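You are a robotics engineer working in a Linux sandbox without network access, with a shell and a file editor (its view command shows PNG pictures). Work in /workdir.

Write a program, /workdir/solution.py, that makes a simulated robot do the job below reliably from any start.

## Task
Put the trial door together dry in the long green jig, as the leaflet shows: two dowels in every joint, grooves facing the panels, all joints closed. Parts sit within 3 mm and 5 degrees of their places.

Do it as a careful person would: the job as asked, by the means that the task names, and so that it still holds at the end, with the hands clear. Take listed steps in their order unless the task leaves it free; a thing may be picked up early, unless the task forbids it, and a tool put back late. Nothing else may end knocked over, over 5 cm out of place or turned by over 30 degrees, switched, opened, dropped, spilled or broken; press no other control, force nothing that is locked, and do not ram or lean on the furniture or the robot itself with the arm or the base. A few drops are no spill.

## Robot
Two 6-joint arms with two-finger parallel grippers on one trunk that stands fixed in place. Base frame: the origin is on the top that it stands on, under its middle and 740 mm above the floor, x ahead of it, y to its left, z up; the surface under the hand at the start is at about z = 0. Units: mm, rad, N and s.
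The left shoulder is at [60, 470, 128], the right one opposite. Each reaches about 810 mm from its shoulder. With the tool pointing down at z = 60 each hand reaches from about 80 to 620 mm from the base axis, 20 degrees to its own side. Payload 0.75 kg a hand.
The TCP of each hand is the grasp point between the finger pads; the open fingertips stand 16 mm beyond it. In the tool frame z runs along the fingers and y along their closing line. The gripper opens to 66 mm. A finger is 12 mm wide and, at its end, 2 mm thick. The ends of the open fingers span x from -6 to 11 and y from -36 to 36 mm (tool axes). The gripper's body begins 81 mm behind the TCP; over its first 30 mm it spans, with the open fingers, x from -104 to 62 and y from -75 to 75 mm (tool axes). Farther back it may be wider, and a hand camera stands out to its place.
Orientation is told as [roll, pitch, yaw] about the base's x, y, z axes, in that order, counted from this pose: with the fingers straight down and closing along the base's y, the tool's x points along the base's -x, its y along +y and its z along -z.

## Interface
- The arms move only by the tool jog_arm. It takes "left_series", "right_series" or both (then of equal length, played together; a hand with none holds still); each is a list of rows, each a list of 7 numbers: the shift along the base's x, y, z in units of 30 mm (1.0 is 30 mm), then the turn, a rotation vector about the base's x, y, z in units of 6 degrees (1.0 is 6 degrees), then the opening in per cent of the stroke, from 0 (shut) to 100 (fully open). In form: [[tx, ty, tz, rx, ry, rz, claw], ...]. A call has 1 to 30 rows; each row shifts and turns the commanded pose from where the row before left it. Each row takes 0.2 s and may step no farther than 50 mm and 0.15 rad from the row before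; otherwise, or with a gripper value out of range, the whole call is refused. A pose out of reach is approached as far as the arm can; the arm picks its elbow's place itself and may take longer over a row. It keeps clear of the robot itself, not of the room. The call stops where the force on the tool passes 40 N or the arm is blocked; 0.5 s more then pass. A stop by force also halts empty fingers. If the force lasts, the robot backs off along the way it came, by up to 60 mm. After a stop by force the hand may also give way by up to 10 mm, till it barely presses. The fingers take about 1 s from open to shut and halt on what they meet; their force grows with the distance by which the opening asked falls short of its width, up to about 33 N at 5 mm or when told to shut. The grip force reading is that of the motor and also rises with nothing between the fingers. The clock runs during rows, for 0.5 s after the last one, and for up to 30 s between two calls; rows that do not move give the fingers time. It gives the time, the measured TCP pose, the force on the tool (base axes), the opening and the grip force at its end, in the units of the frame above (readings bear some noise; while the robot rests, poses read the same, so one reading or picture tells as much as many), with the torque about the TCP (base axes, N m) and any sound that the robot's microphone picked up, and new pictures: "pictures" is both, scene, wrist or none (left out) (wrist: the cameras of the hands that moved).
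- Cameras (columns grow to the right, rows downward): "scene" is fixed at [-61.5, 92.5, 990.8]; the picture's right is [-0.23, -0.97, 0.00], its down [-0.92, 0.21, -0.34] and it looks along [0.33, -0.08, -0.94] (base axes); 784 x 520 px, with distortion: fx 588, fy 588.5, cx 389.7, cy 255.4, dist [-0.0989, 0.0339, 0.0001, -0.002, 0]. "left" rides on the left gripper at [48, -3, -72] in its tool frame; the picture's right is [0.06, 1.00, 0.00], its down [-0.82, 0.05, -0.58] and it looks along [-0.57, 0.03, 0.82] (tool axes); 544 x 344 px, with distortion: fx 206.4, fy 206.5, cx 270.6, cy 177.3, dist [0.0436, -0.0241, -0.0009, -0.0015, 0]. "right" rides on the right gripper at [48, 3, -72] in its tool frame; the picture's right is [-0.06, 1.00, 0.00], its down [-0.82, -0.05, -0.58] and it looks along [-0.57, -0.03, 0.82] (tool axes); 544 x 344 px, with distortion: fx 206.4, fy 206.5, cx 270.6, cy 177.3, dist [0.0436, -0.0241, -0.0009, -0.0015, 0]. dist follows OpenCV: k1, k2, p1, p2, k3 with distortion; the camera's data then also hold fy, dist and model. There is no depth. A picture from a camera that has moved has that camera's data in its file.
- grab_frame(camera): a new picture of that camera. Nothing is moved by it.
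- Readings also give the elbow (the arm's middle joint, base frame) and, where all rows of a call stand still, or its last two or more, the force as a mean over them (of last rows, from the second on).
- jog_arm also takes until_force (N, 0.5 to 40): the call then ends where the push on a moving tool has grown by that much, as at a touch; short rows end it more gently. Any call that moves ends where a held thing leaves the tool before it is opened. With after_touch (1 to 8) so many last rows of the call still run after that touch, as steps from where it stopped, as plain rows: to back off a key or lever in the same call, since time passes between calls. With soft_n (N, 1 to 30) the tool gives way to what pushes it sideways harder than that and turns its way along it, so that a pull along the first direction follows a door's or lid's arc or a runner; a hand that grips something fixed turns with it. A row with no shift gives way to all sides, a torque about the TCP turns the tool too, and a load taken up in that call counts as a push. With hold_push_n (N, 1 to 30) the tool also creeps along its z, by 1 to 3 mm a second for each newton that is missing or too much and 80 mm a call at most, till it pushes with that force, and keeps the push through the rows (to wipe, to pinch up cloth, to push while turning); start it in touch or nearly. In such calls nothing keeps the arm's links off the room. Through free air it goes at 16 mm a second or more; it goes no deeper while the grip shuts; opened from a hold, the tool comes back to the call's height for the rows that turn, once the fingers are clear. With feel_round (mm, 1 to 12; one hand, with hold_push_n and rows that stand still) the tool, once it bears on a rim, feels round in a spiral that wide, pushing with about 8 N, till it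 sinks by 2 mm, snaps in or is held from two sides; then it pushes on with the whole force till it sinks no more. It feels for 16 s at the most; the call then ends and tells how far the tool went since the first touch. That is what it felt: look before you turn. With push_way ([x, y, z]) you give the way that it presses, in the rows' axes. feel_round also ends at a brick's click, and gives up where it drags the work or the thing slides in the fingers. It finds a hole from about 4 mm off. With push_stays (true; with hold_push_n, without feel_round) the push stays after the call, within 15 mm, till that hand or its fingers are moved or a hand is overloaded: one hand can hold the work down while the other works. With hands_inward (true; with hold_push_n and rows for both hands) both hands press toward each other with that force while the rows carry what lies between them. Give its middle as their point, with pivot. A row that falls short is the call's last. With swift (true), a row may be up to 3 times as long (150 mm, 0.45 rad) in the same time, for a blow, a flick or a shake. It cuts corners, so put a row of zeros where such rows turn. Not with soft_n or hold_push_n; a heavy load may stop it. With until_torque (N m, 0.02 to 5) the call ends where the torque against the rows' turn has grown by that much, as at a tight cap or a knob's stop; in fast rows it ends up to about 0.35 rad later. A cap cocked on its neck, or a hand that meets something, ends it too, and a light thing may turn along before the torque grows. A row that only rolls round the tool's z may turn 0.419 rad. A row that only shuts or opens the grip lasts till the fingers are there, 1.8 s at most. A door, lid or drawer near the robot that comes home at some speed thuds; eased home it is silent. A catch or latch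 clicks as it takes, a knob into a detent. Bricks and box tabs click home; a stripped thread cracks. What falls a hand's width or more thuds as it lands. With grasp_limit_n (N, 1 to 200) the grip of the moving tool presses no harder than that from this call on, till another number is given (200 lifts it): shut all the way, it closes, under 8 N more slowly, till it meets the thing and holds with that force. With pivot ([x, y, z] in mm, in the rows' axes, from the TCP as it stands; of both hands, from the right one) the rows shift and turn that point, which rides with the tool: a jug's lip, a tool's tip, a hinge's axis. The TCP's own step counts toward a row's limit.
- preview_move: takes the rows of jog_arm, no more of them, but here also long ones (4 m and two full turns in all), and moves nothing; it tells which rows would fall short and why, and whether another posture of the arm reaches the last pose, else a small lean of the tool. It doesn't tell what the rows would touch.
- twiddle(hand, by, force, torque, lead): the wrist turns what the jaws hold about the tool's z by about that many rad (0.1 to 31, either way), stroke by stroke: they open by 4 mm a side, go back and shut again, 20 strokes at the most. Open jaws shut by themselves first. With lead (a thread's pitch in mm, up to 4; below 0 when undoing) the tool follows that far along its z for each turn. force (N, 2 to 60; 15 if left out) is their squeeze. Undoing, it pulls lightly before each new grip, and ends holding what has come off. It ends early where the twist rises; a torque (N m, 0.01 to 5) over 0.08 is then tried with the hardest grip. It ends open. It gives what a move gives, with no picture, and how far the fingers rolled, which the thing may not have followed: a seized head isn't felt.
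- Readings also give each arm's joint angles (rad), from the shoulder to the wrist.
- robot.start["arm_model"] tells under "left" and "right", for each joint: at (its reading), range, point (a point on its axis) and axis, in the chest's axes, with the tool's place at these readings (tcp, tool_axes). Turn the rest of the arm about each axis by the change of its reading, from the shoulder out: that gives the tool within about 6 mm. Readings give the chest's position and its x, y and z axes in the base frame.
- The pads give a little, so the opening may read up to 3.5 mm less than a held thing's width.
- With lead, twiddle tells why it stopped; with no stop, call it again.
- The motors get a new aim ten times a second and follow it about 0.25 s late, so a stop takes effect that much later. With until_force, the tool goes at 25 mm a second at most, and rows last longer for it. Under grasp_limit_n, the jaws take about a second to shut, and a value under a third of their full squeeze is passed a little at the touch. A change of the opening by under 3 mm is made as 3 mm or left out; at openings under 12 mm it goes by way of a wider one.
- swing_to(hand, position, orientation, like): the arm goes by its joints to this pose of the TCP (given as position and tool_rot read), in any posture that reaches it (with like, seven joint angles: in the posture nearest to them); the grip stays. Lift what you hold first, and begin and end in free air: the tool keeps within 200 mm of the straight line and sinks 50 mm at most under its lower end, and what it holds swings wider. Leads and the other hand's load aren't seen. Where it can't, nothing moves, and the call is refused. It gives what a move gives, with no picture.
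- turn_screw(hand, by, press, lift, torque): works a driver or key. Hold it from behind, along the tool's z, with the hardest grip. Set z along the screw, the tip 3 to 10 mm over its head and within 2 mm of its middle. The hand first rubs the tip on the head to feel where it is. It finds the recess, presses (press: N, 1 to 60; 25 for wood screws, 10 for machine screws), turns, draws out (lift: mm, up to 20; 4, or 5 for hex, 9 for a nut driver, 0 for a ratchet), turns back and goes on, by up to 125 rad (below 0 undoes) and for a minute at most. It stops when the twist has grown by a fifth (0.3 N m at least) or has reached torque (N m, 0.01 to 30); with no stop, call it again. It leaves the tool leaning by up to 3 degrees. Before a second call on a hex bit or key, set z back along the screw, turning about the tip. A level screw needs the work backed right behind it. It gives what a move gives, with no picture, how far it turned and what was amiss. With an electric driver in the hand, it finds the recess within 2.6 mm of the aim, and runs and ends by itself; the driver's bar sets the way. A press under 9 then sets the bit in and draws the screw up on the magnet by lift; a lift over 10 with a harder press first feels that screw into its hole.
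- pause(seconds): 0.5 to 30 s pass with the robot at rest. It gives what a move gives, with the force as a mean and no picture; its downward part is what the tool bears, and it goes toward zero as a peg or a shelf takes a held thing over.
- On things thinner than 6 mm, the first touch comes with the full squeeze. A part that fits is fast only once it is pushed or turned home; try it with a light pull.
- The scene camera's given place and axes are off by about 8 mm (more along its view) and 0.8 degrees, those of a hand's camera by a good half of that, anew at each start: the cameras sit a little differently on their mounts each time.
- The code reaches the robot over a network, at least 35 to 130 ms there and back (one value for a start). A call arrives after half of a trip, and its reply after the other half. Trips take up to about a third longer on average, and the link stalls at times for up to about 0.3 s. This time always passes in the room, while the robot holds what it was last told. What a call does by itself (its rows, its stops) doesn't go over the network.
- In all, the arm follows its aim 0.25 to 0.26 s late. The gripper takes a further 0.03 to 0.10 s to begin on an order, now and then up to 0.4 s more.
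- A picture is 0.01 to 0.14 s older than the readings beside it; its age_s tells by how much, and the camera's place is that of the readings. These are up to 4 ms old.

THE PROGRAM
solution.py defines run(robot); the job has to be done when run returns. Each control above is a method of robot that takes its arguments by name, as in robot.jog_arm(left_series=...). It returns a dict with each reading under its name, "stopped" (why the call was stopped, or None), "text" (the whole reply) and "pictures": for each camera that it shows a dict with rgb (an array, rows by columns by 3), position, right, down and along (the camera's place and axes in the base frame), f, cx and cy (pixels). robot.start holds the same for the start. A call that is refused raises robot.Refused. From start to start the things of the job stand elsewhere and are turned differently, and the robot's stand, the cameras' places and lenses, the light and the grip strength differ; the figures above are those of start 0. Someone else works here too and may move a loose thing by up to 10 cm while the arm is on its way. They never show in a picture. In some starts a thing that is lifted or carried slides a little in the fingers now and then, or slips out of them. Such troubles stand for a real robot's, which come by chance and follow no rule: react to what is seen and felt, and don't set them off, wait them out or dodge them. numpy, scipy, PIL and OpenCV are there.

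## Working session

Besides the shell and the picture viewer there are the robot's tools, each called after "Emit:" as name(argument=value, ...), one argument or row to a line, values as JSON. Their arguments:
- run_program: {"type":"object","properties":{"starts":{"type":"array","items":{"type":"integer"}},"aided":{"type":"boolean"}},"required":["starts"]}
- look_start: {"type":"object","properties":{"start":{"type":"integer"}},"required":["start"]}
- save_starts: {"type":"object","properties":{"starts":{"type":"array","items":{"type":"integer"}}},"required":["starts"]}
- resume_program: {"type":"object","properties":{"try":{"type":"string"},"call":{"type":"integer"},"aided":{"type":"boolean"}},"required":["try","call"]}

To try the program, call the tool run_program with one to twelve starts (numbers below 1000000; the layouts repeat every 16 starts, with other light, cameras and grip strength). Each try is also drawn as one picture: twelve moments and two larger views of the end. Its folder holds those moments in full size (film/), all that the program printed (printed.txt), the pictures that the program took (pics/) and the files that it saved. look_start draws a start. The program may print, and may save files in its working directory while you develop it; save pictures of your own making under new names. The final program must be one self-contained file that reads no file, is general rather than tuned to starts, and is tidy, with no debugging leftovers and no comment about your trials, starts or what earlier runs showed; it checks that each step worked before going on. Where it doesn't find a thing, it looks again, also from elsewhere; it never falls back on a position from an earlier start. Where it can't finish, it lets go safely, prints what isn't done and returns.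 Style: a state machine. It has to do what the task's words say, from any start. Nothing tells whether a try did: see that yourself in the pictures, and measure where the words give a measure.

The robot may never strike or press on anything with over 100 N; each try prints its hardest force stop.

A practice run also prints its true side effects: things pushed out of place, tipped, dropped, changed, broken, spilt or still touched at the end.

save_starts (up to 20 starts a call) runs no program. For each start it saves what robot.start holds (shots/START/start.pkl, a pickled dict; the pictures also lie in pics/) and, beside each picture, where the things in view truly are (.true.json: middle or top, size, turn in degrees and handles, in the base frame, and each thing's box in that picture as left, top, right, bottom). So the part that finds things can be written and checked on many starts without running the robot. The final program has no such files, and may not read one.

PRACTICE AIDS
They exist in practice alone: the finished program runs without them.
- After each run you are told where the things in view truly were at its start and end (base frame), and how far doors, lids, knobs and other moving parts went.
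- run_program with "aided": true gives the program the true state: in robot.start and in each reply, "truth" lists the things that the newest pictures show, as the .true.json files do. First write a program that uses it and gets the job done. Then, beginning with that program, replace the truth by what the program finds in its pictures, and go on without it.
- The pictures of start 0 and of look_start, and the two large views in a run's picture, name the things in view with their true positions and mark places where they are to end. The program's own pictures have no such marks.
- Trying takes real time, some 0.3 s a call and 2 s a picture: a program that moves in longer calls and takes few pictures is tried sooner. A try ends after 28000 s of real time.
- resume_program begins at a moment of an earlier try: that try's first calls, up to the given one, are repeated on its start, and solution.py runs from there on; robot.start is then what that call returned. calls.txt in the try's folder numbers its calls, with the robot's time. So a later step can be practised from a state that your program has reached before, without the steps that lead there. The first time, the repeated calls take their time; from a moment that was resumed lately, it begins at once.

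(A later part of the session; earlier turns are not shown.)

```bash
cd /workdir && sed -n 1,330p src/f_job.py
```

```text
# ----------------------------------------------------------------------------------- the job

HOME = {"left": pose((350, 460, 300), pointing(-45)), "right": pose((340, -540, 300), pointing(60))}
SLIDE_HEIGHT = 27.0  # above its seat, at which a part is slid onto its neighbour
APPROACH = 13.0  # the gap up to which a part is carried before it is aimed by sight

# How far a part is likely to shift and turn, in its own axes, from one look to the next.
HELD_PLAY = (0.01, 0.12, 0.2, 0.003, 0.0005, 0.0003)
SEATED_PLAY = {LOWER_RAIL: (0.01, 0.06, 0.02, 1e-4, 3e-4, 2e-5), DOWEL: (0.005, 0.005, 0.01, 1e-4, 1e-4, 0),
               STILE: (0.01, 0.01, 0.04, 0.001, 0.003, 3e-4), MUNTIN: (0.01, 0.01, 0.04, 0.001, 0.003, 3e-4),
               PANEL: (0.02, 0.1, 0.1, 0.001, 0.003, 2e-4), UPPER_RAIL: (0.3, 0.1, 0.2, 0.001, 0.002, 0.001)}

# Where the left hand looks round from, counted from the jig's middle, with heading and tilt.  The right mirrors it.
OUTLOOKS = (((-40, 170, 260), 0, 0), ((60, 290, 290), -90, 0), ((-10, 170, 270), 50, 0), ((-80, 130, 140), 0, 20),
            ((-30, 150, 120), -70, 0), ((0, 170, 200), -90, 30), ((110, 190, 260), -20, 0))


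class Piece:
    """A place in the door: what goes there, on which piece it sits and where, and which hand puts it there."""

    def __init__(self, name, shape, hand, support, seat, sideways=0):
        self.name, self.shape, self.hand, self.support, self.seat = name, shape, hand, support, seat
        self.sideways = sideways  # it is slid in from the left (1) or right (-1), so that groove and panel meet
        self.body, self.grip, self.setbacks = None, None, 0
        self.entry = {LOWER_RAIL: JIG_TOP - JIG_FLOOR, PANEL: GROOVE_DEEP, UPPER_RAIL: DOWEL_LONG - UPRIGHT_BORE,
                      DOWEL: support and support.shape.size[2] - seat[2, 3]}.get(shape, DOWEL_LONG - RAIL_BORE)


def leaflet(jig, first_side):
    """The pieces in the leaflet's order.

    Uprights and panels, whose order is free, begin on the given side.  The uprights come up once
    more before the top rail, to be checked for leaning.
    """
    rail = Piece("bottom rail", LOWER_RAIL, "left", jig, pose(JIG_FLOOR * Z))
    groove = RAIL_HIGH - GROOVE_DEEP
    filling = [Piece("right stile", STILE, "left", rail, pose((0, JOINTS[2], RAIL_HIGH))),
               Piece("right panel", PANEL, "right", rail, pose((0, JOINTS[2] / 2, groove))),
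               Piece("muntin", MUNTIN, "left", rail, pose((0, JOINTS[1], RAIL_HIGH))),
               Piece("left panel", PANEL, "right", rail, pose((0, JOINTS[0] / 2, groove))),
               Piece("left stile", STILE, "left", rail, pose((0, JOINTS[0], RAIL_HIGH)) @ HALF_TURN)]
    lower, upper = [], []
    for upright, hand in zip(filling[::-2], ("left", "left", "right")):
        for y in sorted(HOLES, reverse=hand == "right"):
            bore = pose(upright.seat[:3, 3] + y * Y)
            lower.append(Piece("dowel under the " + upright.name, DOWEL, hand, rail, raised(bore, -RAIL_BORE)))
            upper.append(Piece("dowel in the " + upright.name, DOWEL, hand, upright,
                               inv(upright.seat) @ raised(bore, UPRIGHT_LONG - UPRIGHT_BORE)))
    top = Piece("top rail", UPPER_RAIL, "right", rail, pose((RAIL_HIGH + UPRIGHT_LONG) * Z))
    filling = filling[::-SIDE[first_side]]
    for piece in filling[1:]:
        piece.sideways = -SIDE[first_side]
    return [rail, *lower, *filling, *upper, *filling[::2], top]


class Job:
    """The state machine.  Each state is a method that returns the name of the next one."""

    def __init__(self, robot):
        self.rig = Rig(robot)
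        self.world = self.rig.world
        self.state, self.watched = "survey", {}
        self.todo, self.done = [], []
        self.jig = self.rack = self.piece = self.part = self.hand = None

    def run(self):
        while self.state:
            if self.state != 'take_stock': save(self, '%s %s t=%.0f' % (self.state, self.piece and self.piece.name, self.rig.reply['time_s']))
            try:
                self.state = getattr(self, self.state)()
            except Trouble as trouble:
                log('TROUBLE', self.state, trouble)
                self.failed, self.trouble, self.state = self.state, trouble, "recover"

    # -- looking

    def outlooks(self, hand):
        middle, side = self.world.place(self.jig)[:3, 3] * (1, 1, 0), SIDE[hand]
        return [pose(middle + np.multiply(place, (1, side, 1)), pointing(heading * side, tilt))
                for place, heading, tilt in OUTLOOKS]

    def look(self, cameras, spread, about, others=()):
        """Takes pictures and fits the things in them, the part last.  Tells the share of its outline that is found."""
        world, pictures = self.world, [self.rig.picture(camera) for camera in cameras]
        shares = [agreement(world, pictures, body) for body in (self.jig, self.rack)]
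        for body in others:
            shares.append(track(world, pictures, body, SEATED_PLAY[body.shape], 0 * Z))
        shares.append(track(world, pictures, self.part, spread, about))
        log('  look', np.round(shares, 2)); save(self)
        return shares[-1]

    def watch(self, hand, target, other_poses):
        """Puts a hand's camera where it sees a point from the front, out of the other arm's way."""
        world, side = self.world, SIDE[hand]
        space = Space(self.rig, hand, other_poses=[world.tool(OTHER[hand]), *other_poses], opening=66.0)
        last, there = self.watched.get(hand, (np.inf, None))
        if norm(target - last) < 30 and span(world.tool(hand), there) < 15 and space.room(there) > 10:
            return
        views = product((180, 210, 250, 300, 360), (45, 33, 57, 22, 70, 12), (72, 60, 82, 48), (12, 34))
        for distance, swing, slant, dip in sorted(views, key=lambda v: v[0] + 2 * abs(v[1] - 45) + 2 * abs(v[2] - 72)):
            heading = (swing - 90) * side
            sight, axes = pointing(heading, slant)[:, 2] * distance, pointing(heading, slant - dip)
            T = pose(target - sight - axes @ world.mount[hand].value[:3, 3], axes)
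            if space.room(T, 5) > 20 and world.cast(target - sight, sight[None])[0][0] > 1 - 45 / distance:
                log('  watch', hand, distance, swing, slant, dip)
                self.rig.arms[hand].opening, self.watched[hand] = 66.0, (target, T)
                return self.rig.travel(hand, T)
        raise Trouble("there is no place to watch from")

    def make_way(self, hand, poses):
        """Sends the other arm home if it is in the way of these poses."""
        other = OTHER[hand]
        if Space(self.rig, other, floor=0.0, ignore=self.world.bodies, other_poses=poses).room(self.world.tool(other)) < 15:
            self.rig.travel(other, HOME[other])

    # -- the piece in hand

    def seat(self, piece=None):
        piece = piece or self.piece
        return self.world.place(piece.support.body) @ piece.seat

    def plumb(self, piece=None):
        """A piece's seat if the door stood exactly upright on its bottom rail."""
        piece = piece or self.piece
        return self.plumb(piece.support) @ piece.seat if piece.support.shape in (STILE, MUNTIN) else self.seat(piece)

    def hover(self, gap):
        """The part's pose at a gap from where it first meets the door."""
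        side = self.piece.sideways
        if not side:
            return self.seat() @ pose((self.piece.entry + gap) * Z)
        return self.seat() @ pose((0, side * (gap + 4), SLIDE_HEIGHT + 2)) @ turn(-3.5 * DEG * side * X, self.lip())

    def poised(self):
        """The pose from which the shoulder alone lowers the part to where it enters the door."""
        way = self.rig.effects(self.hand, self.in_tool())[:, 1]
        gap = np.clip(self.height() - self.piece.entry, 4, 5.5)
        sunk = 3.5 if (self.piece.shape, self.piece.support.shape) == (DOWEL, LOWER_RAIL) else 0.5
        return shifted(self.seat() @ pose((self.piece.entry - sunk) * Z), way / way[2] * (gap + sunk))

    def lip(self):
        """The point of the part that first meets the door."""
        return -self.piece.sideways * self.piece.shape.size[1] / 2 * Y

    def in_tool(self, point=(0, 0, 0)):
        return apply(self.part.place.value, point)

    def pinch(self):
        """The point of the part that lies between the fingers."""
        return apply(inv(self.world.place(self.part)) @ self.world.tool(self.hand), FINGERTIP - 4 * Z) * (0, 1, 1)

    def neighbours(self):
        """The seated bodies round the present piece's place, from the bottom up."""
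        piece = self.piece
        return [p.body for p in dict.fromkeys(self.done) if p is not piece and (p.shape, piece.shape) != (DOWEL, DOWEL)
                and abs((inv(self.seat()) @ self.seat(p))[1, 3]) < (p.shape.size[1] + piece.shape.size[1]) / 2 + 20]

    def miss(self, goal, point=(0, 0, 0)):
        """By how much a point of the part, and its axes, are off a pose, in the jig's axes."""
        off = difference(self.world.place(self.part) @ pose(point), goal @ pose(point))
        return (off.reshape(2, 3) @ self.world.place(self.jig)[:3, :3]).ravel()

    def height(self):
        return self.miss(self.seat())[2]

    def pinched(self):
        return abs(self.rig.width(self.hand) - self.piece.shape.size[0] + 1) < 2.2

    def tool_for(self, place):
        return place @ inv(self.part.place.value)

    def look_at_door(self, slack=1.0):
        """Fits the seated part and its neighbours, which may have been pushed a little, from both hands."""
        spread = np.multiply(slack, SEATED_PLAY[self.piece.shape])
        return self.look([OTHER[self.hand], self.hand], spread, 0 * Z, self.neighbours())

    def look_at_load(self, slack=1.0, alone=False):
        """Fits the held part, which may have slid in the fingers."""
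        if not self.pinched():
            raise Trouble("the part has left the hand")
        cameras, others = ([self.hand], []) if alone else ([OTHER[self.hand], self.hand], self.neighbours())
        return self.look(cameras, np.multiply(slack, HELD_PLAY), self.pinch(), others)

    def nudge(self, goal, point, limits):
        """Moves the part unseen till it should be within limits of a pose."""
        for _ in range(4):
            if (np.abs(self.miss(goal(), point)) < limits).all():
                return
            self.rig.nudge(self.hand, self.tool_for(goal()), self.in_tool(point), limits)
            log('   nudge', fd(self.miss(goal(), point)))

    def settle(self, goal, point, leeway):
        """Moves the part till it is seen near a pose, which is reckoned anew after each look."""
        _, long, high = self.piece.shape.size
        limits = np.r_[leeway, 1.5, min(3 / long, 2.5 / high, 0.025), min(2.5 / high, 0.025), min(1.6 / long, 0.025)]
        for attempt in range(6):
            self.nudge(goal, point, limits)
            self.look_at_load()
            log('  align', fd(self.miss(goal(), point)))
            if (np.abs(self.miss(goal(), point)) < limits * (1.1 + 0.15 * attempt)).all():
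                return
        raise Trouble("the part cannot be brought into line")

    def bring(self, goal, point, leeway):
        """Moves the empty hand straight to a pose, till a point of it is within so much of its place."""
        self.rig.go(self.hand, goal, step=7)
        for _ in range(5):
            if (np.abs(apply(goal, point) - apply(self.world.tool(self.hand), point)) < leeway).all():
                return
            self.rig.nudge(self.hand, goal, point, (*leeway, 0.025, 0.025, 0.025))

    def close_on(self, place):
        """Grips the part, taking it to be at this place."""
        rig, world, hand = self.rig, self.world, self.hand
        self.bring(place @ self.piece.grip, FINGERTIP, (0.8, 0.8, 1))
        rig.jaws(hand, 0.0)
        log('  width', rig.width(hand), rig.reply[hand + '_gripper_force'])
        if not self.pinched():
            raise Trouble("the fingers did not close on the part")
        held, pinch = inv(world.tool(hand)) @ world.place(self.part), self.pinch()
        held = turn(np.cross(held[:3, 0], Y * np.sign(held[1, 0])), apply(held, pinch)) @ held
        held[1, 3] -= apply(held, pinch)[1]
        world.put(self.part, hand, held, (0.3, 0.4, 0.4, 0.01, 0.01, 0.008), pinch)

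    def choose_grip(self, hand, sources):
        """One of the part's poses, and a pose of the tool in its axes that suits it there and at its seat."""
        shape, side, places = self.piece.shape, SIDE[hand], (self.hover(APPROACH), self.seat())
        space = Space(self.rig, hand, 5.0, [self.part], [HOME[OTHER[hand]]], shape.size[0] + 16)
        facing = HALF_TURN if self.seat()[0, 0] < 0 else np.eye(4)
        depths = {DOWEL: (11,), LOWER_RAIL: (13,)}.get(shape, (20, 16, 12))
        offsets = [y for y in (0, 5, -5, 15, 30, 40, 46) if abs(y) < max(shape.size[1] / 2 - 12, 1)]
        best, least = (None, None), np.inf
        for depth, offset, tilt in product(depths, offsets, range(0, 63, 3)):
            cost = tilt + abs(offset) - depth
            grip = facing @ pose((0, offset * side, shape.size[2] - depth), pointing(-90 * side, tilt)) @ pose(-FINGERTIP)
            if cost >= least or (shape.distance(apply(grip, HAND_BALLS[:, :3])) < HAND_BALLS[:, 3] + 3).any():
                continue
            cost += 2 * max(48 - inverse(hand, places[0] @ grip)[2] / DEG, 0)
            later = min(space.room(place @ grip, 7) for place in places)
            for source in sources:
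                room = min(later, *(space.room(raised(source @ grip, up), 4) for up in (0, 25, 50)))
                if room > -1 and cost + 4 * max(5 - room, 0) < least:
                    best, least = (source, grip), cost + 4 * max(5 - room, 0)
                    log('  grip', hand, depth, offset, tilt, round(room, 1), round(inverse(hand, places[0] @ grip)[2] / DEG))
        return best

    # -- states

    def survey(self):
        """Finds the jig and the rack, and learns the arms' errors while the hands look round."""
        rig, world = self.rig, self.world
        for hand in SIDE:
            if world.tool(hand)[2, 3] < 280:
                rig.play({hand: [raised(rig.arms[hand].aim, up) for up in (20, 40, 60)]})
            rig.swing(hand, inverse(hand, HOME[hand]))
        scene, *pictures = (rig.picture(camera) for camera in ("scene", *SIDE))
        self.jig, self.rack = (find_standing(world, [scene], [shape], spread=(10, 30, 1.5, 0.002, 0.002, 0.05))[0]
                               for shape in (JIG, RACK))
        self.rack.shape = FULL_RACK
        for body in (self.jig, self.rack):
            if world.place(body)[0, 0] < 0:
                world.turn_about(body)
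        for count in range(len(OUTLOOKS)):
            rig.free_move({hand: rig.line(hand, [self.outlooks(hand)[count]]) for hand in SIDE})
            for hand in SIDE:
                picture = rig.picture(hand)
                if count == 0:
                    world.see_fingers(picture)
                    world.mask(picture)
                if count in (0, 3) and hand == "left":
                    for body in (self.jig, self.rack):
                        world.loosen(body, (1, 8, 0.5, 0.001, 0.001, 0.003))
                fits = [world.observe(picture, body) for body in (self.jig, self.rack)]
                log('  look', hand, ' '.join('%.2f/%d' % x for x in fits))
                pictures += [picture] * bool(world.tool(hand)[2, 3] > 230)
        self.pictures = [world.mask(picture) for picture in pictures]
        # The row of dowels also fits one place along.
        places, scores = [self.rack.place.value @ pose(k * RACK_PITCH * Y) for k in range(-2, 3)], []
        for self.rack.place.value in places:
            scores.append(agreement(world, self.pictures, self.rack, need=np.inf))
        self.rack.place.value = places[int(np.argmax(scores))]
        log('rack', np.round(scores, 2))
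        world.fade(world.scene, 1.0, np.diag(np.repeat([3, 0.003], 3) ** 2))
        for body in (self.jig, self.rack):
            world.observe(scene, body)
        self.pictures.append(scene)
        rig.take(rig.reply)
        return "take_stock"

    def take_stock(self):
        """Finds the parts, and tells the rails apart by their bores and the uprights by their grooves."""
        rig, world, pictures = self.rig, self.world, self.pictures
        rails = find_standing(world, pictures, [UPPER_RAIL, LOWER_RAIL], 2)
        uprights = find_standing(world, pictures, [ANY_UPRIGHT], 3)
        find_standing(world, pictures, [PANEL], 2)
        floor = RAIL_HIGH - GROOVE_DEEP
        bores = [min(shade(world, pictures, rail, [(0, y + d, floor) for d in HOLES], 8 * Y) for y in JOINTS)
                 for rail in rails]
        rails[int(np.argmin(bores))].shape = LOWER_RAIL
        rig.take(rig.reply)
        top = np.mean([apply(world.place(body), UPRIGHT_LONG * Z) for body in uprights], 0)
        for place, heading, tilt in (((0, -45, 50), 60, 0), ((0, 10, 50), -90, 25)):
            rig.travel("left", pose(top + place, pointing(heading, tilt)))
            pictures.append(rig.picture("left"))
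            world.observe(pictures[-1], self.jig)
        world.bodies = [body for body in world.bodies if body not in uprights]
        uprights = find_standing(world, pictures, [ANY_UPRIGHT], 3)
        ends = np.array([[shade(world, pictures, body, [(0, y, UPRIGHT_LONG - z) for z in range(10, 100, 10)], 4.5 * X)
                          for y in (WIDE / 2, -WIDE / 2)] for body in uprights])
        log('bores', np.round(bores, 2), 'ends', np.round(ends, 2).tolist())
        for body, (ahead, behind) in zip(uprights, ends):
            body.shape = MUNTIN if max(ahead, behind) == ends.max(1).min() else STILE
            if behind < ahead:
                world.turn_about(body)
        rig.take(rig.reply)
        log('jig', fmt(world.place(self.jig)), [world.errors[h][0].value / DEG for h in SIDE])
        log('\n'.join('%s %s' % (b.shape.size, fmt(inv(world.place(self.jig)) @ world.place(b))) for b in world.bodies[1:]))
        self.rack.shape, self.pictures = RACK, []
        for y, *_ in FULL_RACK.pegs:
            world.add(DOWEL, pose((0, y, RACK_FLOOR)), (0.2, 0.2, 0.3, 0.005, 0.005, 1e-4), self.rack)
        jig = Piece("jig", JIG, None, None, np.eye(4))
        jig.body = self.jig
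        self.todo = leaflet(jig, "left" if world.place(self.jig)[1, 3] > 25 else "right")
        return "choose"

    def choose(self):
        """Picks the next piece, a part for it, and the way to grip that part."""
        world = self.world
        if not self.todo:
```

```bash
cd /workdir && sed -n 330,617p src/f_job.py
```

```text
        if not self.todo:
            return "finish"
        self.piece = piece = self.todo[0]
        self.part, self.hand = piece.body, piece.hand
        if piece.body:
            return "revisit"
        spare = [b for b in world.bodies if b.shape is piece.shape and b.bearer in (None, self.rack)]
        if not spare:
            return "search"
        self.part = max(spare, key=lambda b: world.place(b)[:3, 1] @ self.seat()[:3, 1] if piece.shape is STILE else
                        world.place(b)[1, 3] * (SIDE[piece.hand] if piece.shape is DOWEL else 1))
        source = world.place(self.part)
        sources = [source] + [source @ HALF_TURN] * (piece.shape is not STILE)
        for hand in (piece.hand, OTHER[piece.hand]):
            source, piece.grip = self.choose_grip(hand, sources)
            if source is not None:
                if source is not sources[0]:
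                    world.turn_about(self.part)
                self.hand = piece.hand = hand
                return "reach"
        raise Trouble("there is no way to grip the part")

    def reach(self):
        """Brings the open hand over the part and looks at it from close by."""
        rig, world, hand, part, grip = self.rig, self.world, self.hand, self.part, self.piece.grip
        self.make_way(hand, [raised(world.place(part) @ grip, up) for up in (0, 60)] + [self.hover(APPROACH) @ grip])
        rig.arms[hand].opening = part.shape.size[0] + 16
        rig.travel(hand, raised(world.place(part) @ grip, 45))
        play = {DOWEL: SEATED_PLAY[DOWEL], PANEL: (0.5, 0.3, 0.3, 0.001, 0.004, 0.004)}
        share = self.look([hand], play.get(part.shape, (0.3, 0.3, 0.05, 3e-4, 0.001, 0.002)), 0 * Z)
        if share < (0.2 if part.shape is DOWEL else 0.55):
            raise Trouble("the part is not where it was")
        return "grasp"

    def grasp(self):
        """Grips the part and lifts it straight out of its holder, and clear of the leaflet."""
        rig, hand = self.rig, self.hand
        self.close_on(self.world.place(self.part))
        start, space = self.world.tool(hand), Space(rig, hand)
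        for up in range(55, 200, 15):
            if space.gaps(raised(start, up))[:len(FIXTURES)].min() > 10 or space.room(raised(start, up + 15)) < -100:
                break
        rig.go(hand, raised(start, 36), step=6)
        rig.go(hand, raised(start, up))
        self.look_at_load(2, alone=True)
        log('  held', up, fd(difference(self.piece.grip @ self.part.place.value, np.eye(4))))
        return "carry"

    def carry(self):
        """Takes the part to the door, and the other hand to where it can watch."""
        poses = [self.tool_for(self.hover(APPROACH)), self.tool_for(self.seat())]
        self.make_way(self.hand, poses)
        self.rig.travel(self.hand, poses[0])
        self.rig.relax(self.hand)
        self.watch(OTHER[self.hand], apply(self.hover(0), self.lip()), poses)
        self.look_at_load(2)
        log('  held', fd(difference(self.piece.grip @ self.part.place.value, np.eye(4))))
        return "slide" if self.piece.sideways else "poise"

    def slide(self):
        """Slides the part's lower end onto its neighbour; as the hand goes on, the upper end follows."""
        rig, hand, lip = self.rig, self.hand, self.lip()
        self.settle(lambda: self.hover(5), lip, (0.9, 1.5))
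        path = rig.line(hand, [self.tool_for(self.hover(-9))], step=0.35)
        rig.sweep(hand, path, self.in_tool(lip), (2.8, 0))
        lifted, top = pose(SLIDE_HEIGHT * Z), lip + 150 * Z
        log('  slid', fd(self.miss(self.seat() @ lifted, lip)), rig.force(hand))
        self.look_at_load(3)
        log('  slid', fd(self.miss(self.seat() @ lifted, lip)))
        goal = self.seat() @ lifted @ turn(0.6 * self.miss(self.seat())[3] * X, top)
        rig.sweep(hand, rig.line(hand, [self.tool_for(goal @ pose(unit(lip)))], step=0.7), self.in_tool(top), (1, 0))
        self.look_at_load(3)
        log('  swung', fd(self.miss(self.seat() @ lifted, lip)), fd(self.miss(self.seat() @ lifted, top)), rig.force(hand))
        return "poise"

    def poise(self):
        """Aims the part at its seat; a part that has been slid on is guided by its neighbour."""
        across, along = {LOWER_RAIL: (0.8, 1), PANEL: (0.5, 1.2), DOWEL: (0.45, 0.45)}.get(self.piece.shape, (0.6, 0.6))
        self.settle(self.poised, 0 * Z, (1.3 if self.piece.sideways else across, along))
        return "lower"

    def lower(self):
        """Lowers the part onto the door, and rocks it there till it enters."""
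        rig, hand, piece = self.rig, self.hand, self.piece
        rig.sweep(hand, rig.sink(hand, self.in_tool(), self.height() - piece.entry + 3), self.in_tool())
        log('  lower', fd(self.miss(self.seat())), rig.force(hand))
        for sway in (0, 1.2, 2.0):
            rig.sweep(hand, rig.sink(hand, self.in_tool(), 0.5), self.in_tool(), (sway, sway), 4 if sway else 6)
            log('  lower', sway, fd(self.miss(self.seat())), rig.force(hand))
            if self.height() < piece.entry - 1.8:
                return "push"
        raise Trouble("the part does not enter")

    def push(self):
        """Pushes the part on as far as the grip allows, and stands an upright straight."""
        rig, hand, shape = self.rig, self.hand, self.piece.shape
        if shape is DOWEL:
            rig.sweep(hand, rig.sink(hand, FINGERTIP, 0.5), FINGERTIP, force=8)
        for _ in range(4 * (shape is not DOWEL)):
            before = self.height()
            if before < 1.5:
                break
            path = rig.line(hand, [self.tool_for(raised(self.seat(), max(before - 4, 0)))], step=1)
            rig.sweep(hand, path, FINGERTIP, (0, 1 if shape is PANEL else 2), 4 if shape is PANEL else 7)
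            log('  pushed', fd(self.miss(self.seat())), fd(self.miss(self.seat(), self.pinch()))[:2], rig.force(hand))
            if self.height() > before - 1:
                break
        rig.relax(hand)
        if shape in (STILE, MUNTIN):
            self.look_at_load(2)
            log('  seen', fd(self.miss(self.seat())))
            self.nudge(lambda: raised(self.seat(), self.height()), self.pinch(), (0.5, 0.5, 3, 0.05, 0.05, 0.05))
        return "release"

    def release(self):
        rig, world, hand, piece = self.rig, self.world, self.hand, self.piece
        height = max(self.height(), 0)
        rig.jaws(hand, piece.shape.size[0] + 14)
        spread = {DOWEL: (0.15, 0.15, 0.5, 0.01, 0.01, 1e-4), LOWER_RAIL: (0.15, 0.8, 0.5 + height, 0.002 + height / 200, 0.003, 0.001),
                  PANEL: (0.3, 1.5, 3, 0.01, 0.012, 0.004)}.get(piece.shape, (0.2, 0.25, 3, 0.008, 0.012, 0.005))
        world.put(self.part, piece.support.body, raised(piece.seat, height), spread)
        piece.body = self.part
        rig.go(hand, raised(world.tool(hand), 20 if piece.shape is DOWEL else 34), step=10)
        if piece.shape is DOWEL and piece.support.shape is not LOWER_RAIL:
            log('  stands', self.look_at_door(), fd(self.miss(self.seat())))
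        return "press" if piece.shape in (DOWEL, UPPER_RAIL) else "check"

    def press(self):
        """Presses the part home with the fingertips."""
        shape = self.piece.shape
        spots = [(y, 0) for y in ((0,) if shape is not UPPER_RAIL else JOINTS)]
        if shape is UPPER_RAIL:
            spots = [(JOINTS[2], 6), (JOINTS[0], 3)] + spots[::-1]
        for y, height in spots:
            top = np.array([0, y, shape.size[2]])
            self.bear_on(top, self.touch(top), height)
        return "check"

    def attend(self, spot):
        """Brings the hand that reaches it most steeply over a point of the seated part.  Tells the tool's axes."""
        rig, shape = self.rig, self.piece.shape
        top = apply(raised(self.seat(), self.height() + 4), spot)
        ways = product(range(0, 60, 3), [self.hand] if shape is DOWEL else SIDE)
        for tilt, hand in sorted(ways, key=lambda way: way[0] + 10 * (way[1] != self.hand)):
            goal = pose(top, pointing(-90 * SIDE[hand], tilt)) @ pose(-FINGERTIP)
            if inverse(hand, goal)[2] > 50 * DEG:
                break
        self.hand = hand
        if span(self.world.tool(hand), goal) > 45:
            poses = [raised(goal, up) for up in (20, -25)]
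            self.make_way(hand, poses)
            rig.arms[hand].opening = shape.size[0] + 20
            rig.travel(hand, poses[0])
            self.watch(OTHER[hand], top - shape.size[2] / 2 * Z, poses)
            self.look_at_door()
        return goal[:3, :3]

    def touch(self, spot):
        """Sets the fingertips on a point of the part.  Tells their point of touch."""
        rig, world, shape, axes = self.rig, self.world, self.piece.shape, self.attend(spot)
        top = apply(raised(self.seat(), self.height()) if shape is DOWEL else world.place(self.part), spot)
        hand, tip = self.hand, FINGERTIP + X * min(-30 * axes[2, 0], 3.5 if shape is DOWEL else 5)
        rig.jaws(hand, 7.0 if shape.size[0] == THICK else 0.0)
        way = rig.effects(hand, tip)[:3, 1]
        self.bring(pose(top + 4 * way / way[2], axes) @ pose(-tip), tip, (0.6, 0.8 if shape is DOWEL else 1.5, 1.5))
        rig.sweep(hand, rig.sink(hand, tip, (apply(world.tool(hand), tip) - top)[2]), tip)
        return tip

    def bear_on(self, spot, tip, wanted):
        """Presses harder and harder till a point of the part is down to a height, or sinks no more near its seat.

        The fingertips sway so that the dowels do not jam, and steer so that the door stays plumb.
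        """
        rig, world, hand, shape = self.rig, self.world, self.hand, self.piece.shape
        seen = apply(self.seat() if shape is DOWEL else world.place(self.part), spot)
        plumb = apply(self.plumb(), spot)
        aim = np.append((apply(world.tool(hand), tip) + plumb - seen)[:2], apply(self.seat(), spot)[2])
        off, drift, home = apply(world.tool(hand), tip) - aim, np.zeros(2), False
        for force in (10, 14, 18, 21, 24, *[26 + min(self.piece.setbacks, 3)] * 7):
            before, stray = off[2], off[:2] - np.clip(off[:2], -0.4, 0.4)
            path = [rig.steer(hand, tip, np.append(-np.clip(stray, -2, 2) - drift * force, -0.5))]
            rig.sweep(hand, path, tip, (0.8, 1.1) if shape is DOWEL else (0, 1.6), force)
            off = apply(world.tool(hand), tip) - aim
            drift = np.clip(drift + 0.5 * (off[:2] - np.clip(off[:2], -0.7, 0.7)) / force, -0.2, 0.2)
            log('  press', hand, round(tip[0], 1), spot[1], force, off, rig.force(hand))
            home = off[2] < wanted + 0.8 or (before - 0.35 < off[2] < 3 and force > 15)
            if home:
                break
        if off[2] > -3.5:
            rig.sweep(hand, [rig.steer(hand, tip, np.append(-np.clip(off[:2], -2, 2) - drift * 5, 0))], tip, force=5)
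            self.part.place.value = raised(self.part.place.value, max(off[2] - 0.5, 0) * (not home or wanted > 0) - self.height())
        rig.relax(hand)
        log('  left at', apply(world.tool(hand), tip) - aim)
        rig.sweep(hand, rig.sink(hand, tip, -8), tip)
        rig.go(hand, raised(world.tool(hand), 12 + max(before - off[2], 0) * (off[2] < -3.5)), step=8)
        if off[2] < -3.5:
            raise Trouble("the fingers found nothing to press on")
        if not home:
            raise Trouble("the part does not go home")

    def revisit(self):
        """Brings both hands back to a piece that is already in the door."""
        self.world.loosen(self.part, (0.1, 0.1, 0.5, 0.006, 0.012, 0.002))
        self.attend(self.piece.shape.size[2] * Z)
        return "check"

    def check(self):
        """Measures how the part sits."""
        piece = self.piece
        share = 1 if piece.shape is DOWEL else self.look_at_door()
        off = self.miss(self.seat(), piece.shape.size[2] * Z)
        log('  RESULT', piece.name, fd(off), round(share, 2))
        if share < 0.4:
            raise Trouble("the part is not seen in its place")
        if off[2] + abs(off[3]) * piece.shape.size[1] / 2 > (2.5 if piece.shape is PANEL else 1.8):
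            raise Trouble("the part is not home")
        if piece.shape in (STILE, MUNTIN) and max(abs(off[:2])) > (0.8 + 0.3 * piece.setbacks if piece in self.done else 3):
            raise Trouble("the part leans")
        self.done.append(self.todo.pop(0))
        piece.setbacks = 0
        return "choose"

    def regrip(self):
        """Closes the fingers where the seated part ought to stand."""
        top = self.piece.shape.size[2] * Z
        axes = self.attend(top)
        place = raised(self.seat(), self.height())
        self.piece.grip = inv(place) @ pose(apply(place, top - 13 * Z), axes) @ pose(-FINGERTIP)
        self.rig.jaws(self.hand, self.piece.shape.size[0] + 20)
        self.close_on(place)
        return "push"

    def recover(self):
        """Backs out of a step that went wrong, and picks the state to go on from."""
        rig, world, hand, piece = self.rig, self.world, self.hand, self.piece
        if piece is None or piece.setbacks >= 5:
            return "give_up"
        piece.setbacks += 1
        if self.failed == "press":
            rig.go(hand, raised(world.tool(hand), 10), step=5)
            self.look_at_door()
            return "press" if piece.setbacks < 3 else "give_up"
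        if self.failed == "check":
            return "press" if "home" in str(self.trouble) and piece.shape is not LOWER_RAIL else "regrip"
        if self.part and self.part.bearer == hand and self.pinched():
            if self.failed in ("slide", "poise", "lower"):
                up = SLIDE_HEIGHT if piece.sideways else piece.entry + 6
                rig.go(hand, raised(world.tool(hand), up - self.height()), step=4)
                self.look_at_load(3)
                if not piece.sideways or (self.failed == "lower" and piece.setbacks % 3):
                    return "poise"
                rig.go(hand, self.tool_for(self.hover(APPROACH)), step=4)
            return "carry"
        rig.jaws(hand, piece.shape.size[0] + 16)
        if self.failed in ("grasp", "regrip"):
            rig.go(hand, raised(world.tool(hand), 45), step=10)
        return "revisit" if piece.body and self.part.bearer != hand else "search" if piece.shape is not DOWEL and piece.setbacks < 3 else "give_up"

    def search(self):
        """Looks for the part anew, from more and more places."""
        rig, world, pictures = self.rig, self.world, []
        if self.part in world.bodies:
            world.bodies.remove(self.part)
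        self.part = self.piece.body = None
        for outlooks in ((0, 1), (2, 6)):
            for hand in SIDE:
                for T in [self.outlooks(hand)[k] for k in outlooks] + [HOME[hand]]:
                    if Space(rig, hand, opening=66.0).room(T) > 20:
                        rig.arms[hand].opening = 66.0
                        rig.travel(hand, T)
                        pictures.append(rig.picture(hand))
            pictures.append(rig.picture("scene"))
            found = find_standing(world, pictures, [self.piece.shape])
            rig.take(rig.reply)
            if found:
                return "choose"
        raise Trouble("the part cannot be found")

    def give_up(self):
        print("Not done:", self.todo[0].name, "-", self.trouble)

    def finish(self):
        for hand in SIDE:
            self.rig.travel(hand, HOME[hand])


def run(robot):
    Job(robot).run()
```

```bash
cd /workdir && ls dev && cat dev/go.py dev/mk.py dev/rec.py dev/t_cal.py
```

```text
dbg.py
dow.py
dumpstock.py
e1.py
e2.py
e3.py
e4.py
ed.py
f1.py
f2.py
givefit.py
go.py
jt.py
kin0.py
lead.py
leadfit.py
lean.py
lg
lib0.py
low.py
lq
lr
mk.py
mkstock.py
model0.py
mont.py
moves.py
ov.py
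par
par2
plot.py
pr.py
rec.py
sh.py
sid.py
t_cal.py
t_find.py
t_plan.py
t_stock.py
t_survey.py
tip.py
tp
util.py
vis0.py
x0.py
x1.py
x2.py
x2lib.py
x3.py
x4.py
x5.py
z.py
@recorded
def run(robot):
    if 'RESUME' in globals():
        job=resume(robot)
        if 'time_s' in robot.start: job.rig.take(robot.start)
    else: job=Job(robot)
    try: job.run()
    finally:
        print('state',job.state,job.piece and job.piece.name,'done',len(job.done))
"""mk.py script [try call]: builds solution.py from src, the recorder and a dev script."""
import sys,glob,pickle,base64
s=''.join(open(f).read() for f in sorted(glob.glob('/workdir/src/[a-z]_*.py')))
if len(sys.argv)>1:
    s+=open('/workdir/dev/rec.py').read()+open(sys.argv[1]).read()
if len(sys.argv)>2:
    ck=pickle.load(open(f'/workdir/runs/{sys.argv[2]}/ck.pkl','rb'))[1]; n=int(sys.argv[3])
    s+='\nRESUME=(%d,%r)\n'%(n,base64.b64encode(ck[n]))
open('/workdir/solution.py','w').write(s); compile(s,'solution','exec')


import pickle, time, traceback, io, base64, zlib
np.set_printoptions(precision=2,suppress=True,linewidth=200)
_LOG=open('log.txt','w')
_REC=[]
_BASE=[0]
def ncall(): return _BASE[0]+len(_REC)-1
def log(*a): print('[%d]'%ncall(),*a,file=_LOG,flush=True)
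def fmt(T): return '%s %s'%(np.round(T[:3,3],1),np.round(Rotation.from_matrix(T[:3,:3]).as_euler('xyz',degrees=True),2))
def fd(d): return np.round(np.r_[d[:3],d[3:]/DEG],2)
def extra(t): return [l for l in t.split('\n') if not l.startswith(('left_','right_','chest','time_s')) and 'joints allow' not in l]
class Recorder:
    def __init__(s,robot): s._r=robot; s.start=robot.start; s.Refused=robot.Refused; _REC.append(('start',{},robot.start))
    def __getattr__(s,n):
        def f(**k):
            r=getattr(s._r,n)(**k); _REC.append((n,k,r))
            if r.get('stopped'): log('STOP',r['stopped'][:150])
            return r
        return f
class _P(pickle.Pickler):
    def persistent_id(s,o):
        if isinstance(o,Recorder): return 'ROBOT'
        if isinstance(o,Shape) or (isinstance(o,type) and o.__module__==Shape.__module__):
            return next(k for k,v in globals().items() if v is o)
def dumps(o):
    b=io.BytesIO(); _P(b).dump(o); return zlib.compress(b.getvalue(),1)
_CK={}
def save(o,name=''):
    _CK[ncall()]=dumps(o); log('CHECKPOINT',name)
def resume(robot):
    class U(pickle.Unpickler):
        def persistent_load(s,k): return robot if k=='ROBOT' else globals()[k]
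    _BASE[0]=RESUME[0]
    return U(io.BytesIO(zlib.decompress(base64.b64decode(RESUME[1])))).load()
def _pack():
    out=[]
    for n,k,r in _REC:
        r=dict(r); r['pictures']={c:dict(p,rgb=cv2.imencode('.png',np.ascontiguousarray(p['rgb']))[1]) for c,p in (r.get('pictures') or {}).items()}
        out.append((n,k,r))
    pickle.dump(out,open('rec.pkl','wb')); pickle.dump((_BASE[0],_CK),open('ck.pkl','wb'))
def recorded(main):
    def run(robot):
        t0=time.time()
        try: main(Recorder(robot))
        except Exception: log(traceback.format_exc()); print(traceback.format_exc()[-300:])
        log('real',time.time()-t0); _pack()
    return run
exec(open('/workdir/dev/dbg.py').read())
S=[]
def log(*a): S.append(a[3])
for name in sys.argv[1:]:
    t0=time.time(); r=Run(name); w=worldof(r[0]); ns=r.pics()[:17]
    w.cov[:6,:6]*=1e-6
    P=[r.pic(n,w) for n in ns]; scene=P[0]; out=name[:3]+name[9:]; B=[]
    for s in (JIG,RACK):
        S.clear(); B+=find_standing(w,[scene],[s],spread=(10,30,3,.003,.003,.05)); out+=' %s'%S[:2]
    jig,rack=B; rack.shape=FULL_RACK
    for b in (jig,rack):
        if w.place(b)[0,0]<0: w.turn_about(b)
    out+='%s %.0f'%(np.round(w.place(jig)[:2,3]),(inv(w.place(jig))@w.place(rack))[1,3])
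    w.put(rack,jig,inv(w.place(jig))@w.place(rack),(2,10,2,.003,.003,.01))
    w.put(jig,None,w.place(jig),(18,18,2,.003,.003,.02))
    for h in SIDE:
        pics=[p for p in P[3:] if p.hand==h]
        f=w.see_fingers(pics[0]); [w.mask(p) for p in pics]
        before=w.state(); res=[]
        for k in range(7):
            order=np.roll(np.arange(7),-k)
            for i in order:
                for b in (jig,rack): w.observe(pics[i],b)
            sc=np.mean([agreement(w,pics,b,need=np.inf) for b in (jig,rack)])
            res.append((sc,w.state(),order[0])); w.restore(before)
        w.restore(max(res,key=lambda x:x[0])[1])
        out+=' | '+' '.join('%d'%(x[0]*100) for x in res)
    print(out,'|',np.round(w.place(jig)[:2,3]),np.round((inv(w.place(jig))@w.place(rack))[1,3],1),'%.0fs'%(time.time()-t0),flush=True)
```

```bash
cd /workdir && cat dev/tp dev/t_plan.py dev/t_survey.py dev/lq dev/dbg.py dev/ed.py; ls
```

```text
#!/bin/bash
python3 /workdir/dev/t_plan.py $1 $2 $3 2>&1 | grep -v "dowel under\|^ \|Trace" | cut -c1-150 | sed "1i == $*"
"""t_plan.py x y [first piece]: kinematic dry run of the whole job, with no vision"""
exec(open('/workdir/dev/dbg.py').read())
LAST={}
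def log(*a):
    if a[0].strip() in ('grip','watch'): LAST[a[0].strip()+' '+a[1]]=' '.join(map(str,a[2:]))
    if a[0].strip()=='press' and isinstance(a[1],str): LAST['press']='%s %s'%a[1:3]
def save(*a): pass
class Fake:
    Refused=KeyError
    def __init__(s):
        s.T=dict(HOME); s.open={h:66. for h in SIDE}; s.t=0; s.job=None
        d=pickle.load(open('/workdir/shots/0/start.pkl','rb')); s.start=d
    def reply(s):
        r=dict(time_s=s.t,stopped=None,text='')
        for h in SIDE:
            T=s.T[h]; r[h+'_position']=T[:3,3]; r[h+'_tool_rot']=Rotation.from_matrix(T[:3,:3]@TOOL_DOWN).as_euler('xyz')
            r[h+'_joint angles']=np.insert(inverse(h,T),2,0); r[h+'_ft_force']=np.zeros(3); r[h+'_gripper_force']=0
            j=s.job; w=s.open[h]
            if j and j.part and (j.state in('grasp','hand_over') or j.part.bearer==h): w=max(w,j.part.shape.size[0]-1)
            r[h+'_grip_width']=w
        return r
    def jog_arm(s,**k):
        for h in SIDE:
            for row in k.get(h+'_series',[]):
                assert norm(row[:3])*30<50 and norm(row[3:6])*6*DEG<0.15,row
                s.T[h]=pose(s.T[h][:3,3]+np.array(row[:3])*30,rot(np.array(row[3:6])*6*DEG)@s.T[h][:3,:3]); s.open[h]=row[6]*.66; s.t+=.2
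        s.t+=.5
        if 'hold_push_n' in k: s.T[s.job.hand]=raised(s.T[s.job.hand],-s.job.height())
        return s.reply()
    def swing_to(s,hand,position,orientation,like):
        s.T[hand]=pose(position,Rotation.from_euler('xyz',orientation).as_matrix()@TOOL_DOWN); return s.reply()
Arm.lead=lambda s,q,w:np.zeros(6); Job.look=lambda *a,**k:1.0
_sw=Rig.sweep
def sweep(s,h,path,point,sway=(0,0),force=0):
    j=s.robot.job
    if force and j.state!='lower' and (j.state=='press' or j.piece.shape is not DOWEL): path=s.line(h,[raised(s.world.tool(h),-j.height() if j.state!='press' else apply(j.seat(),j.piece.shape.size[2]*Z)[2]-apply(s.world.tool(h),point)[2])])
    _sw(s,h,path,point,sway)
Rig.sweep=sweep
def build(x,y,first,rail=None):
    f=Fake(); j=Job(f); f.job=j; w=j.world; j.rig.take(f.reply()); [j.rig.relax(h) for h in SIDE]; J=pose((x,y,0)); Q=turn(Z*np.pi/2)
    add=lambda s,p,R=np.eye(4):w.add(s,J@pose(p)@R,UNSURE)
    j.jig=add(JIG,(0,0,0)); j.rack=add(RACK,(-100,0,0)); add(LOWER_RAIL,*(rail or((46,248,6),Q))); add(UPPER_RAIL,(46,-248,6),Q)
    add(STILE,(-55,336,6),HALF_TURN); add(MUNTIN,(20,336,6)); add(STILE,(95,336,6)); add(PANEL,(30,-317,6),Q); add(PANEL,(30,-374,6),Q)
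    for yy,*_ in FULL_RACK.pegs: w.add(DOWEL,pose((0,yy,RACK_FLOOR)),UNSURE,j.rack)
    jig=Piece('jig',JIG,None,None,np.eye(4)); jig.body=j.jig; j.todo=leaflet(jig,first); j.state='choose'
    return f,j
if __name__=='__main__':
  f,j=build(float(sys.argv[1]),float(sys.argv[2]),sys.argv[3]); t0=time.time()
  while j.state:
    st=j.state
    try: j.state=getattr(j,st)()
    except Trouble as e: print('TROUBLE',st,j.piece.name,e,LAST); raise
    if st=='check': print('%-28s t=%4.0f cpu=%3.0f'%(j.piece.name,f.t,time.time()-t0),'; '.join(k+' '+v for k,v in LAST.items())); LAST.clear()
"""t_survey.py run... : replays the recorded calls through the survey"""
exec(open('/workdir/dev/dbg.py').read())
quiet=len(sys.argv)>2
def log(*a):
    if not quiet: print(*a)
def save(*a): pass
class Replay:
    def __init__(s,r): s.r=r; s.start=r[0]; s.pics=r.pics(); s.n=0
    def grab_frame(s,camera):
        s.n=s.pics.pop(0); assert camera in s.r[s.n]['pictures']; return s.r[s.n]
    def __getattr__(s,k): return lambda **kw: s.r[s.pics[0]]
for name in sys.argv[1:]:
    t0=time.time(); j=Job(Replay(Run(name)))
    while j.state!='choose': j.state=getattr(j,j.state)()
    w=j.world; J=inv(w.place(j.jig)); names={v:k for k,v in globals().items() if isinstance(v,Shape)}
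    print(name,'%.0fs'%(time.time()-t0),' '.join('%s%s'%(names[b.shape][:3],np.round((J@w.place(b))[:2,3]).astype(int)) for b in w.bodies[1:] if b.shape is not DOWEL))
#!/bin/bash
# lq run from to: terse log
/workdir/dev/lr $1 $2 $3 130 | grep -v ' fit \|lead\|nudge\| grip\| look\|width\| watch\|## [cglprs][ahroeul][aeilorswc]' 
import sys,pickle,glob,time
exec(''.join(open(f).read() for f in sorted(glob.glob('/workdir/src/[a-z]_*.py'))))
np.set_printoptions(precision=2,suppress=True,linewidth=200)
def toolof(d,h): return pose(d[h+'_position'],Rotation.from_euler('xyz',d[h+'_tool_rot']).as_matrix()@TOOL_DOWN)
def picof(d,c):
    return Picture(c,d['pictures'][c],d)
def worldof(d):
    return World(picof(d,'scene').told,{h:inv(toolof(d,h))@picof(d,h).told for h in SIDE},{h:read_posture(d,h) for h in SIDE})
def sheet(ims,c,name='/workdir/pics/a.png'):
    H=max(i.shape[0] for i in ims);W=max(i.shape[1] for i in ims)
    ims=[cv2.copyMakeBorder(i,0,H-i.shape[0],0,W-i.shape[1],0) for i in ims]
    while len(ims)%c: ims.append(ims[0]*0)
    cv2.imwrite(name,np.vstack([np.hstack(ims[i:i+c]) for i in range(0,len(ims),c)])[:,:,::-1])
def overlay(w,p,sc=2,bodies=None):
    im=p.rgb.copy(); im[~p.free]=im[~p.free]//2+np.uint8([0,0,60])
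    im=cv2.resize(im,None,fx=sc,fy=sc,interpolation=cv2.INTER_CUBIC)
    for b in bodies or w.bodies:
        P=w.outline(p,b)[0]; q=np.round((p.pixels(apply(w.view(p,b)[0],P))+.5)*sc-.5).astype(int); [cv2.circle(im,(int(a),int(b)),int(sc//3),(255,0,255),-1) for a,b in q]
    return im
def loadrec(run):
    R=pickle.load(open(f'/workdir/runs/{run}/rec.pkl','rb')); out=[]; last=None
    for n,k,r in R:
        if 'time_s' in r: last=r
        d=dict(last); d.update(call=n,args=k,text=r['text'],pictures={c:dict(p,rgb=cv2.imdecode(p['rgb'],1)) for c,p in r['pictures'].items()}); out.append(d)
    return out
def extra(t): return [l for l in t.split('\n') if not l.startswith(('left_','right_','chest','time_s')) and 'joints allow' not in l]
import io,zlib
def fmt(T): return '%s %s'%(np.round(T[:3,3],1),np.round(Rotation.from_matrix(T[:3,:3]).as_euler('xyz',degrees=True),2))
def fd(d): return np.round(np.r_[d[:3],d[3:]/DEG],2)
class Run:
    """A recorded try: r[call] is the reply, r.pic(call) the picture, r.state(call) the last checkpoint up to that call."""
    def __init__(s,name):
        s.R=pickle.load(open(f'/workdir/runs/{name}/rec.pkl','rb')); s.base,s.ck=pickle.load(open(f'/workdir/runs/{name}/ck.pkl','rb'))
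    def __getitem__(s,n):
        i=n-s.base; c,k,r=s.R[i]; last=next(x[2] for x in s.R[i::-1] if 'time_s' in x[2])
        return dict(last,call=c,args=k,text=r['text'],pictures={c:dict(p,rgb=cv2.imdecode(p['rgb'],1)) for c,p in r['pictures'].items()})
    def pics(s,a=0,b=10**6): return [i+s.base for i,x in enumerate(s.R) if x[0]=='grab_frame' and a<=i+s.base<=b]
    def pic(s,n,w=None):
        d=s[n]; p=picof(d,list(d['pictures'])[0]); return w.mask(p) if w else p
    def state(s,n):
        class U(pickle.Unpickler):
            def persistent_load(s,k): return None if k=='ROBOT' else globals().get(k,Job)
        return U(io.BytesIO(zlib.decompress(s.ck[max([k for k in s.ck if k<=n] or [min(s.ck)])]))).load()
def crop(im,c,half,sc=1):
    c=(np.array(c)*sc).astype(int); h=(np.array(half)*sc).astype(int)
    im=cv2.copyMakeBorder(im,h[1],h[1],h[0],h[0],0); c=np.clip(c,0,np.array(im.shape[1::-1])-2*h)
    return im[c[1]:c[1]+2*h[1],c[0]:c[0]+2*h[0]]
def label(im,t):
    im=np.ascontiguousarray(im); cv2.putText(im,str(t),(3,14),0,.5,(0,255,255),1); return im
def sub(f,a,b):
    f='/workdir/src/'+f; s=open(f).read(); assert s.count(a)==1,(f,a,s.count(a)); open(f,'w').write(s.replace(a,b))
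def between(f,a,b,new):
    """replace from the start of a up to the start of b"""
    f='/workdir/src/'+f; s=open(f).read(); assert s.count(a)==1,(f,a,s.count(a)); i=s.index(a); j=s.index(b,i+1) if b else len(s); open(f,'w').write(s[:i]+new+s[j:])
dev
pics
runs
shots
solution.py
src
start0
```

```bash
cd /workdir && cat dev/low.py | head -40; python3 dev/low.py 029 'stile$|muntin$' | grep -v dowel | cut -c1-260 | head -40
```

```text
import re,sys,glob
import numpy as np
pat=sys.argv[2]
for f in sorted(glob.glob('/workdir/runs/%s_start*/log.txt'%sys.argv[1])):
    name=None; row=''
    for l in open(f,errors='ignore'):
        m=re.match(r'\[(\d+)\] CHECKPOINT (\w+) (.*) t=',l)
        if m and m[2]=='lower':
            if row: print(row)
            name=m[3]; row='%s:%s %s|'%(f.split('start')[1].split('/')[0],m[1],''.join(w[0] for w in name.split())) if re.search(pat,name) else ''
        if not row: continue
        v=re.findall(r'\[([-\d. ]+)\]',l.split(' ',1)[1]) if ' ' in l else []
        if '  lower' in l:
            a=np.array(v[0].split(),float); row+=(' (%.1f %.1f)'%tuple(a[:2]) if 'lower [' in l else '')+' %.1f'%a[2]
        if '  press ' in l: row+=' p%.1f'%float(v[0].split()[2])
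        if '  pushed ' in l: row+=' u%.1f'%float(v[0].split()[2])
        if '  seen ' in l: row+=' S%.1f'%float(v[0].split()[2])
        if 'RESULT' in l and 'dowel' not in l: row+=' R%.1f'%float(v[0].split()[2])
        if m and m[2]=='choose': print(row[:170]); row=''
    if row: print(row[:170])
1:95 dutls| (-0.0 0.6) 12.5 12.5 p12.8 p10.2 p9.4 p5.4 p1.1 p1.1
1:141 dutls| (-0.7 0.2) 11.9 11.8 p10.8 p9.5 p5.5 p1.1 p0.9
1:180 dutm| (0.3 0.2) 12.6 11.8 p10.1 p5.6 p0.5
1:225 dutm| (0.2 1.2) 11.7 7.4 p10.6 p9.9 p0.9 p0.6
1:277 dutrs| (0.1 0.5) 12.8 11.9 p9.6 p3.0 p0.3
1:350 dutrs| (0.1 0.7) 12.6 10.4 p7.7 p2.3 p0.4
1:406 ls| (0.4 0.6) 17.6 15.8 u13.0 u5.6 u4.9 S6.0 R6.2 p2.2 p0.3 R0.2
1:550 m| (-0.4 0.1) 19.4 17.5 u13.4 u8.3 u7.5 S9.3 R9.5 p1.7 p0.4 R0.3
1:670 rs| (-1.5 -1.9) 22.5 18.1 u12.8 u12.4 S14.7 R14.4 p13.4 p12.7 p11.4 p10.2 p7.8 p2.3 p-0.2 R0.1
1:736 ditls| (0.8 -1.1) 17.2 12.9 p0.9 p0.6
1:782 ditls| (1.2 -0.7) 17.2 12.2 p1.4 p1.1 p0.9
1:829 ditm| (0.6 -0.3) 18.7 18.0 p16.2 p14.5 p13.2 p1.5 p0.1
1:876 ditm| (-0.4 -0.8) 17.5 15.4 p4.2 p-7.6 p-0.8
1:934 ditrs| (0.3 0.3) 18.3 17.7 p15.1 p13.6 p12.5 p11.5 p0.6
1:975 ditrs| (0.9 1.3) 18.1 17.4 p7.5 p-9.4 p0.2
12:85 dutls| (0.8 -0.8) 12.7 12.1 p9.8 p5.7 p1.6 p1.7
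12:123 dutls| (-0.5 0.3) 13.0 12.9 p12.9 p11.6 p9.0 p3.2 p1.1 p1.0
12:171 dutm| (0.4 0.4) 12.0 10.5 p10.2 p6.0 p0.7
12:208 dutm| (1.3 0.7) 12.3 11.6 p9.9 p9.3 p2.9 p0.4
12:246 dutrs| (0.7 0.2) 12.3 12.4 p6.8 p1.6 p1.3 p1.4
12:287 dutrs| (0.3 0.3) 13.2 11.9 p6.9 p1.4 p1.5
12:320 ls| (-1.2 0.3) 18.1 16.7 u13.9 u7.1 u6.3 S7.1 R7.1 p2.7 p0.1 R-0.1
12:466 m| (-0.5 -0.4) 20.6 20.6 20.1 19.7
12:477 m| (-0.2 0.6) 19.3 16.7 u16.3 S17.3 R16.9 p13.8 p12.0 p11.7 p4.2 p-0.1 R0.2 S0.7 R0.3 S0.2 R0.4 S0.5 R0.4
12:653 rs| (-0.4 0.5) 21.2 19.9 17.5 u16.5 S17.8 R17.7 p13.8 p10.0 p2.6 p0.7 R0.2 S0.3 R0.4 S0.4 R0.7 S0.5 R0.9 S0.6 R0.9
13:75 dutls| (0.7 -0.2) 12.9 10.9 p11.7 p9.5 p8.1 p3.5 p1.5 p1.5
13:115 dutls| (0.1 -0.3) 12.7 12.7 p11.3 p8.4 p4.0 p1.7 p1.6
13:183 dutm| (0.6 -0.6) 12.6 12.6 p9.4 p1.5 p1.1 p1.2
13:234 dutm| (-1.4 1.6) 13.3 10.2 p11.3 p11.3 p11.2 p11.1 p11.1 p10.9 p10.9 p11.0 p10.9 p11.1 p10.9 p10.9 p10.7 p10.9 p10.7 p10.7 p10.9 p10.8 p10.4 p10.2 p10.4 p10.5
15:78 dutls| (0.7 -0.2) 12.8 12.8 p12.8 p9.3 p3.0 p1.4 p1.5
15:127 dutls| (-0.1 -0.6) 13.6 13.4 13.3 13.1 p13.4 p10.8 p5.7 p1.1 p1.4
15:173 dutm| (-0.6 0.6) 12.2 12.3 p10.4 p1.6 p1.2
15:214 dutm| (-0.0 0.1) 11.4 11.1 p11.2 p1.5 p1.0 p1.0
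15:251 dutrs| (0.4 0.4) 12.5 12.3 p12.3 p5.6 p1.4 p0.8 p0.9
15:289 dutrs| (-0.4 0.5) 12.6 12.4 p11.6 p5.8 p3.2 p1.4 p1.0 p1.0
15:362 rs| (-0.6 -0.1) 17.4 15.3 u15.3 S16.5 R16.1 p13.8 p11.0 p5.7 p0.2 R0.0
2:89 dutls| (0.4 0.2) 11.7 9.5 p12.0 p11.2 p11.2 p11.2 p11.0 p11.1 p11.1 p11.3 p10.9 p10.8 p10.9 p10.9 p11.1 p11.1 p11.0 p11.0 p11.1 p10.8 p10.8 p10.9 p10.8 p10.8 p10.7 p
3:85 dutls| (0.6 0.5) 12.6 12.6 p11.7 p8.8 p3.5 p0.5
3:125 dutls| (0.5 0.1) 13.4 12.2 p10.0 p6.1 p0.9 p0.7
3:164 dutm| (-0.4 1.0) 14.6 12.1 p10.7 p9.8 p9.6 p9.5 p9.5 p0.5
```

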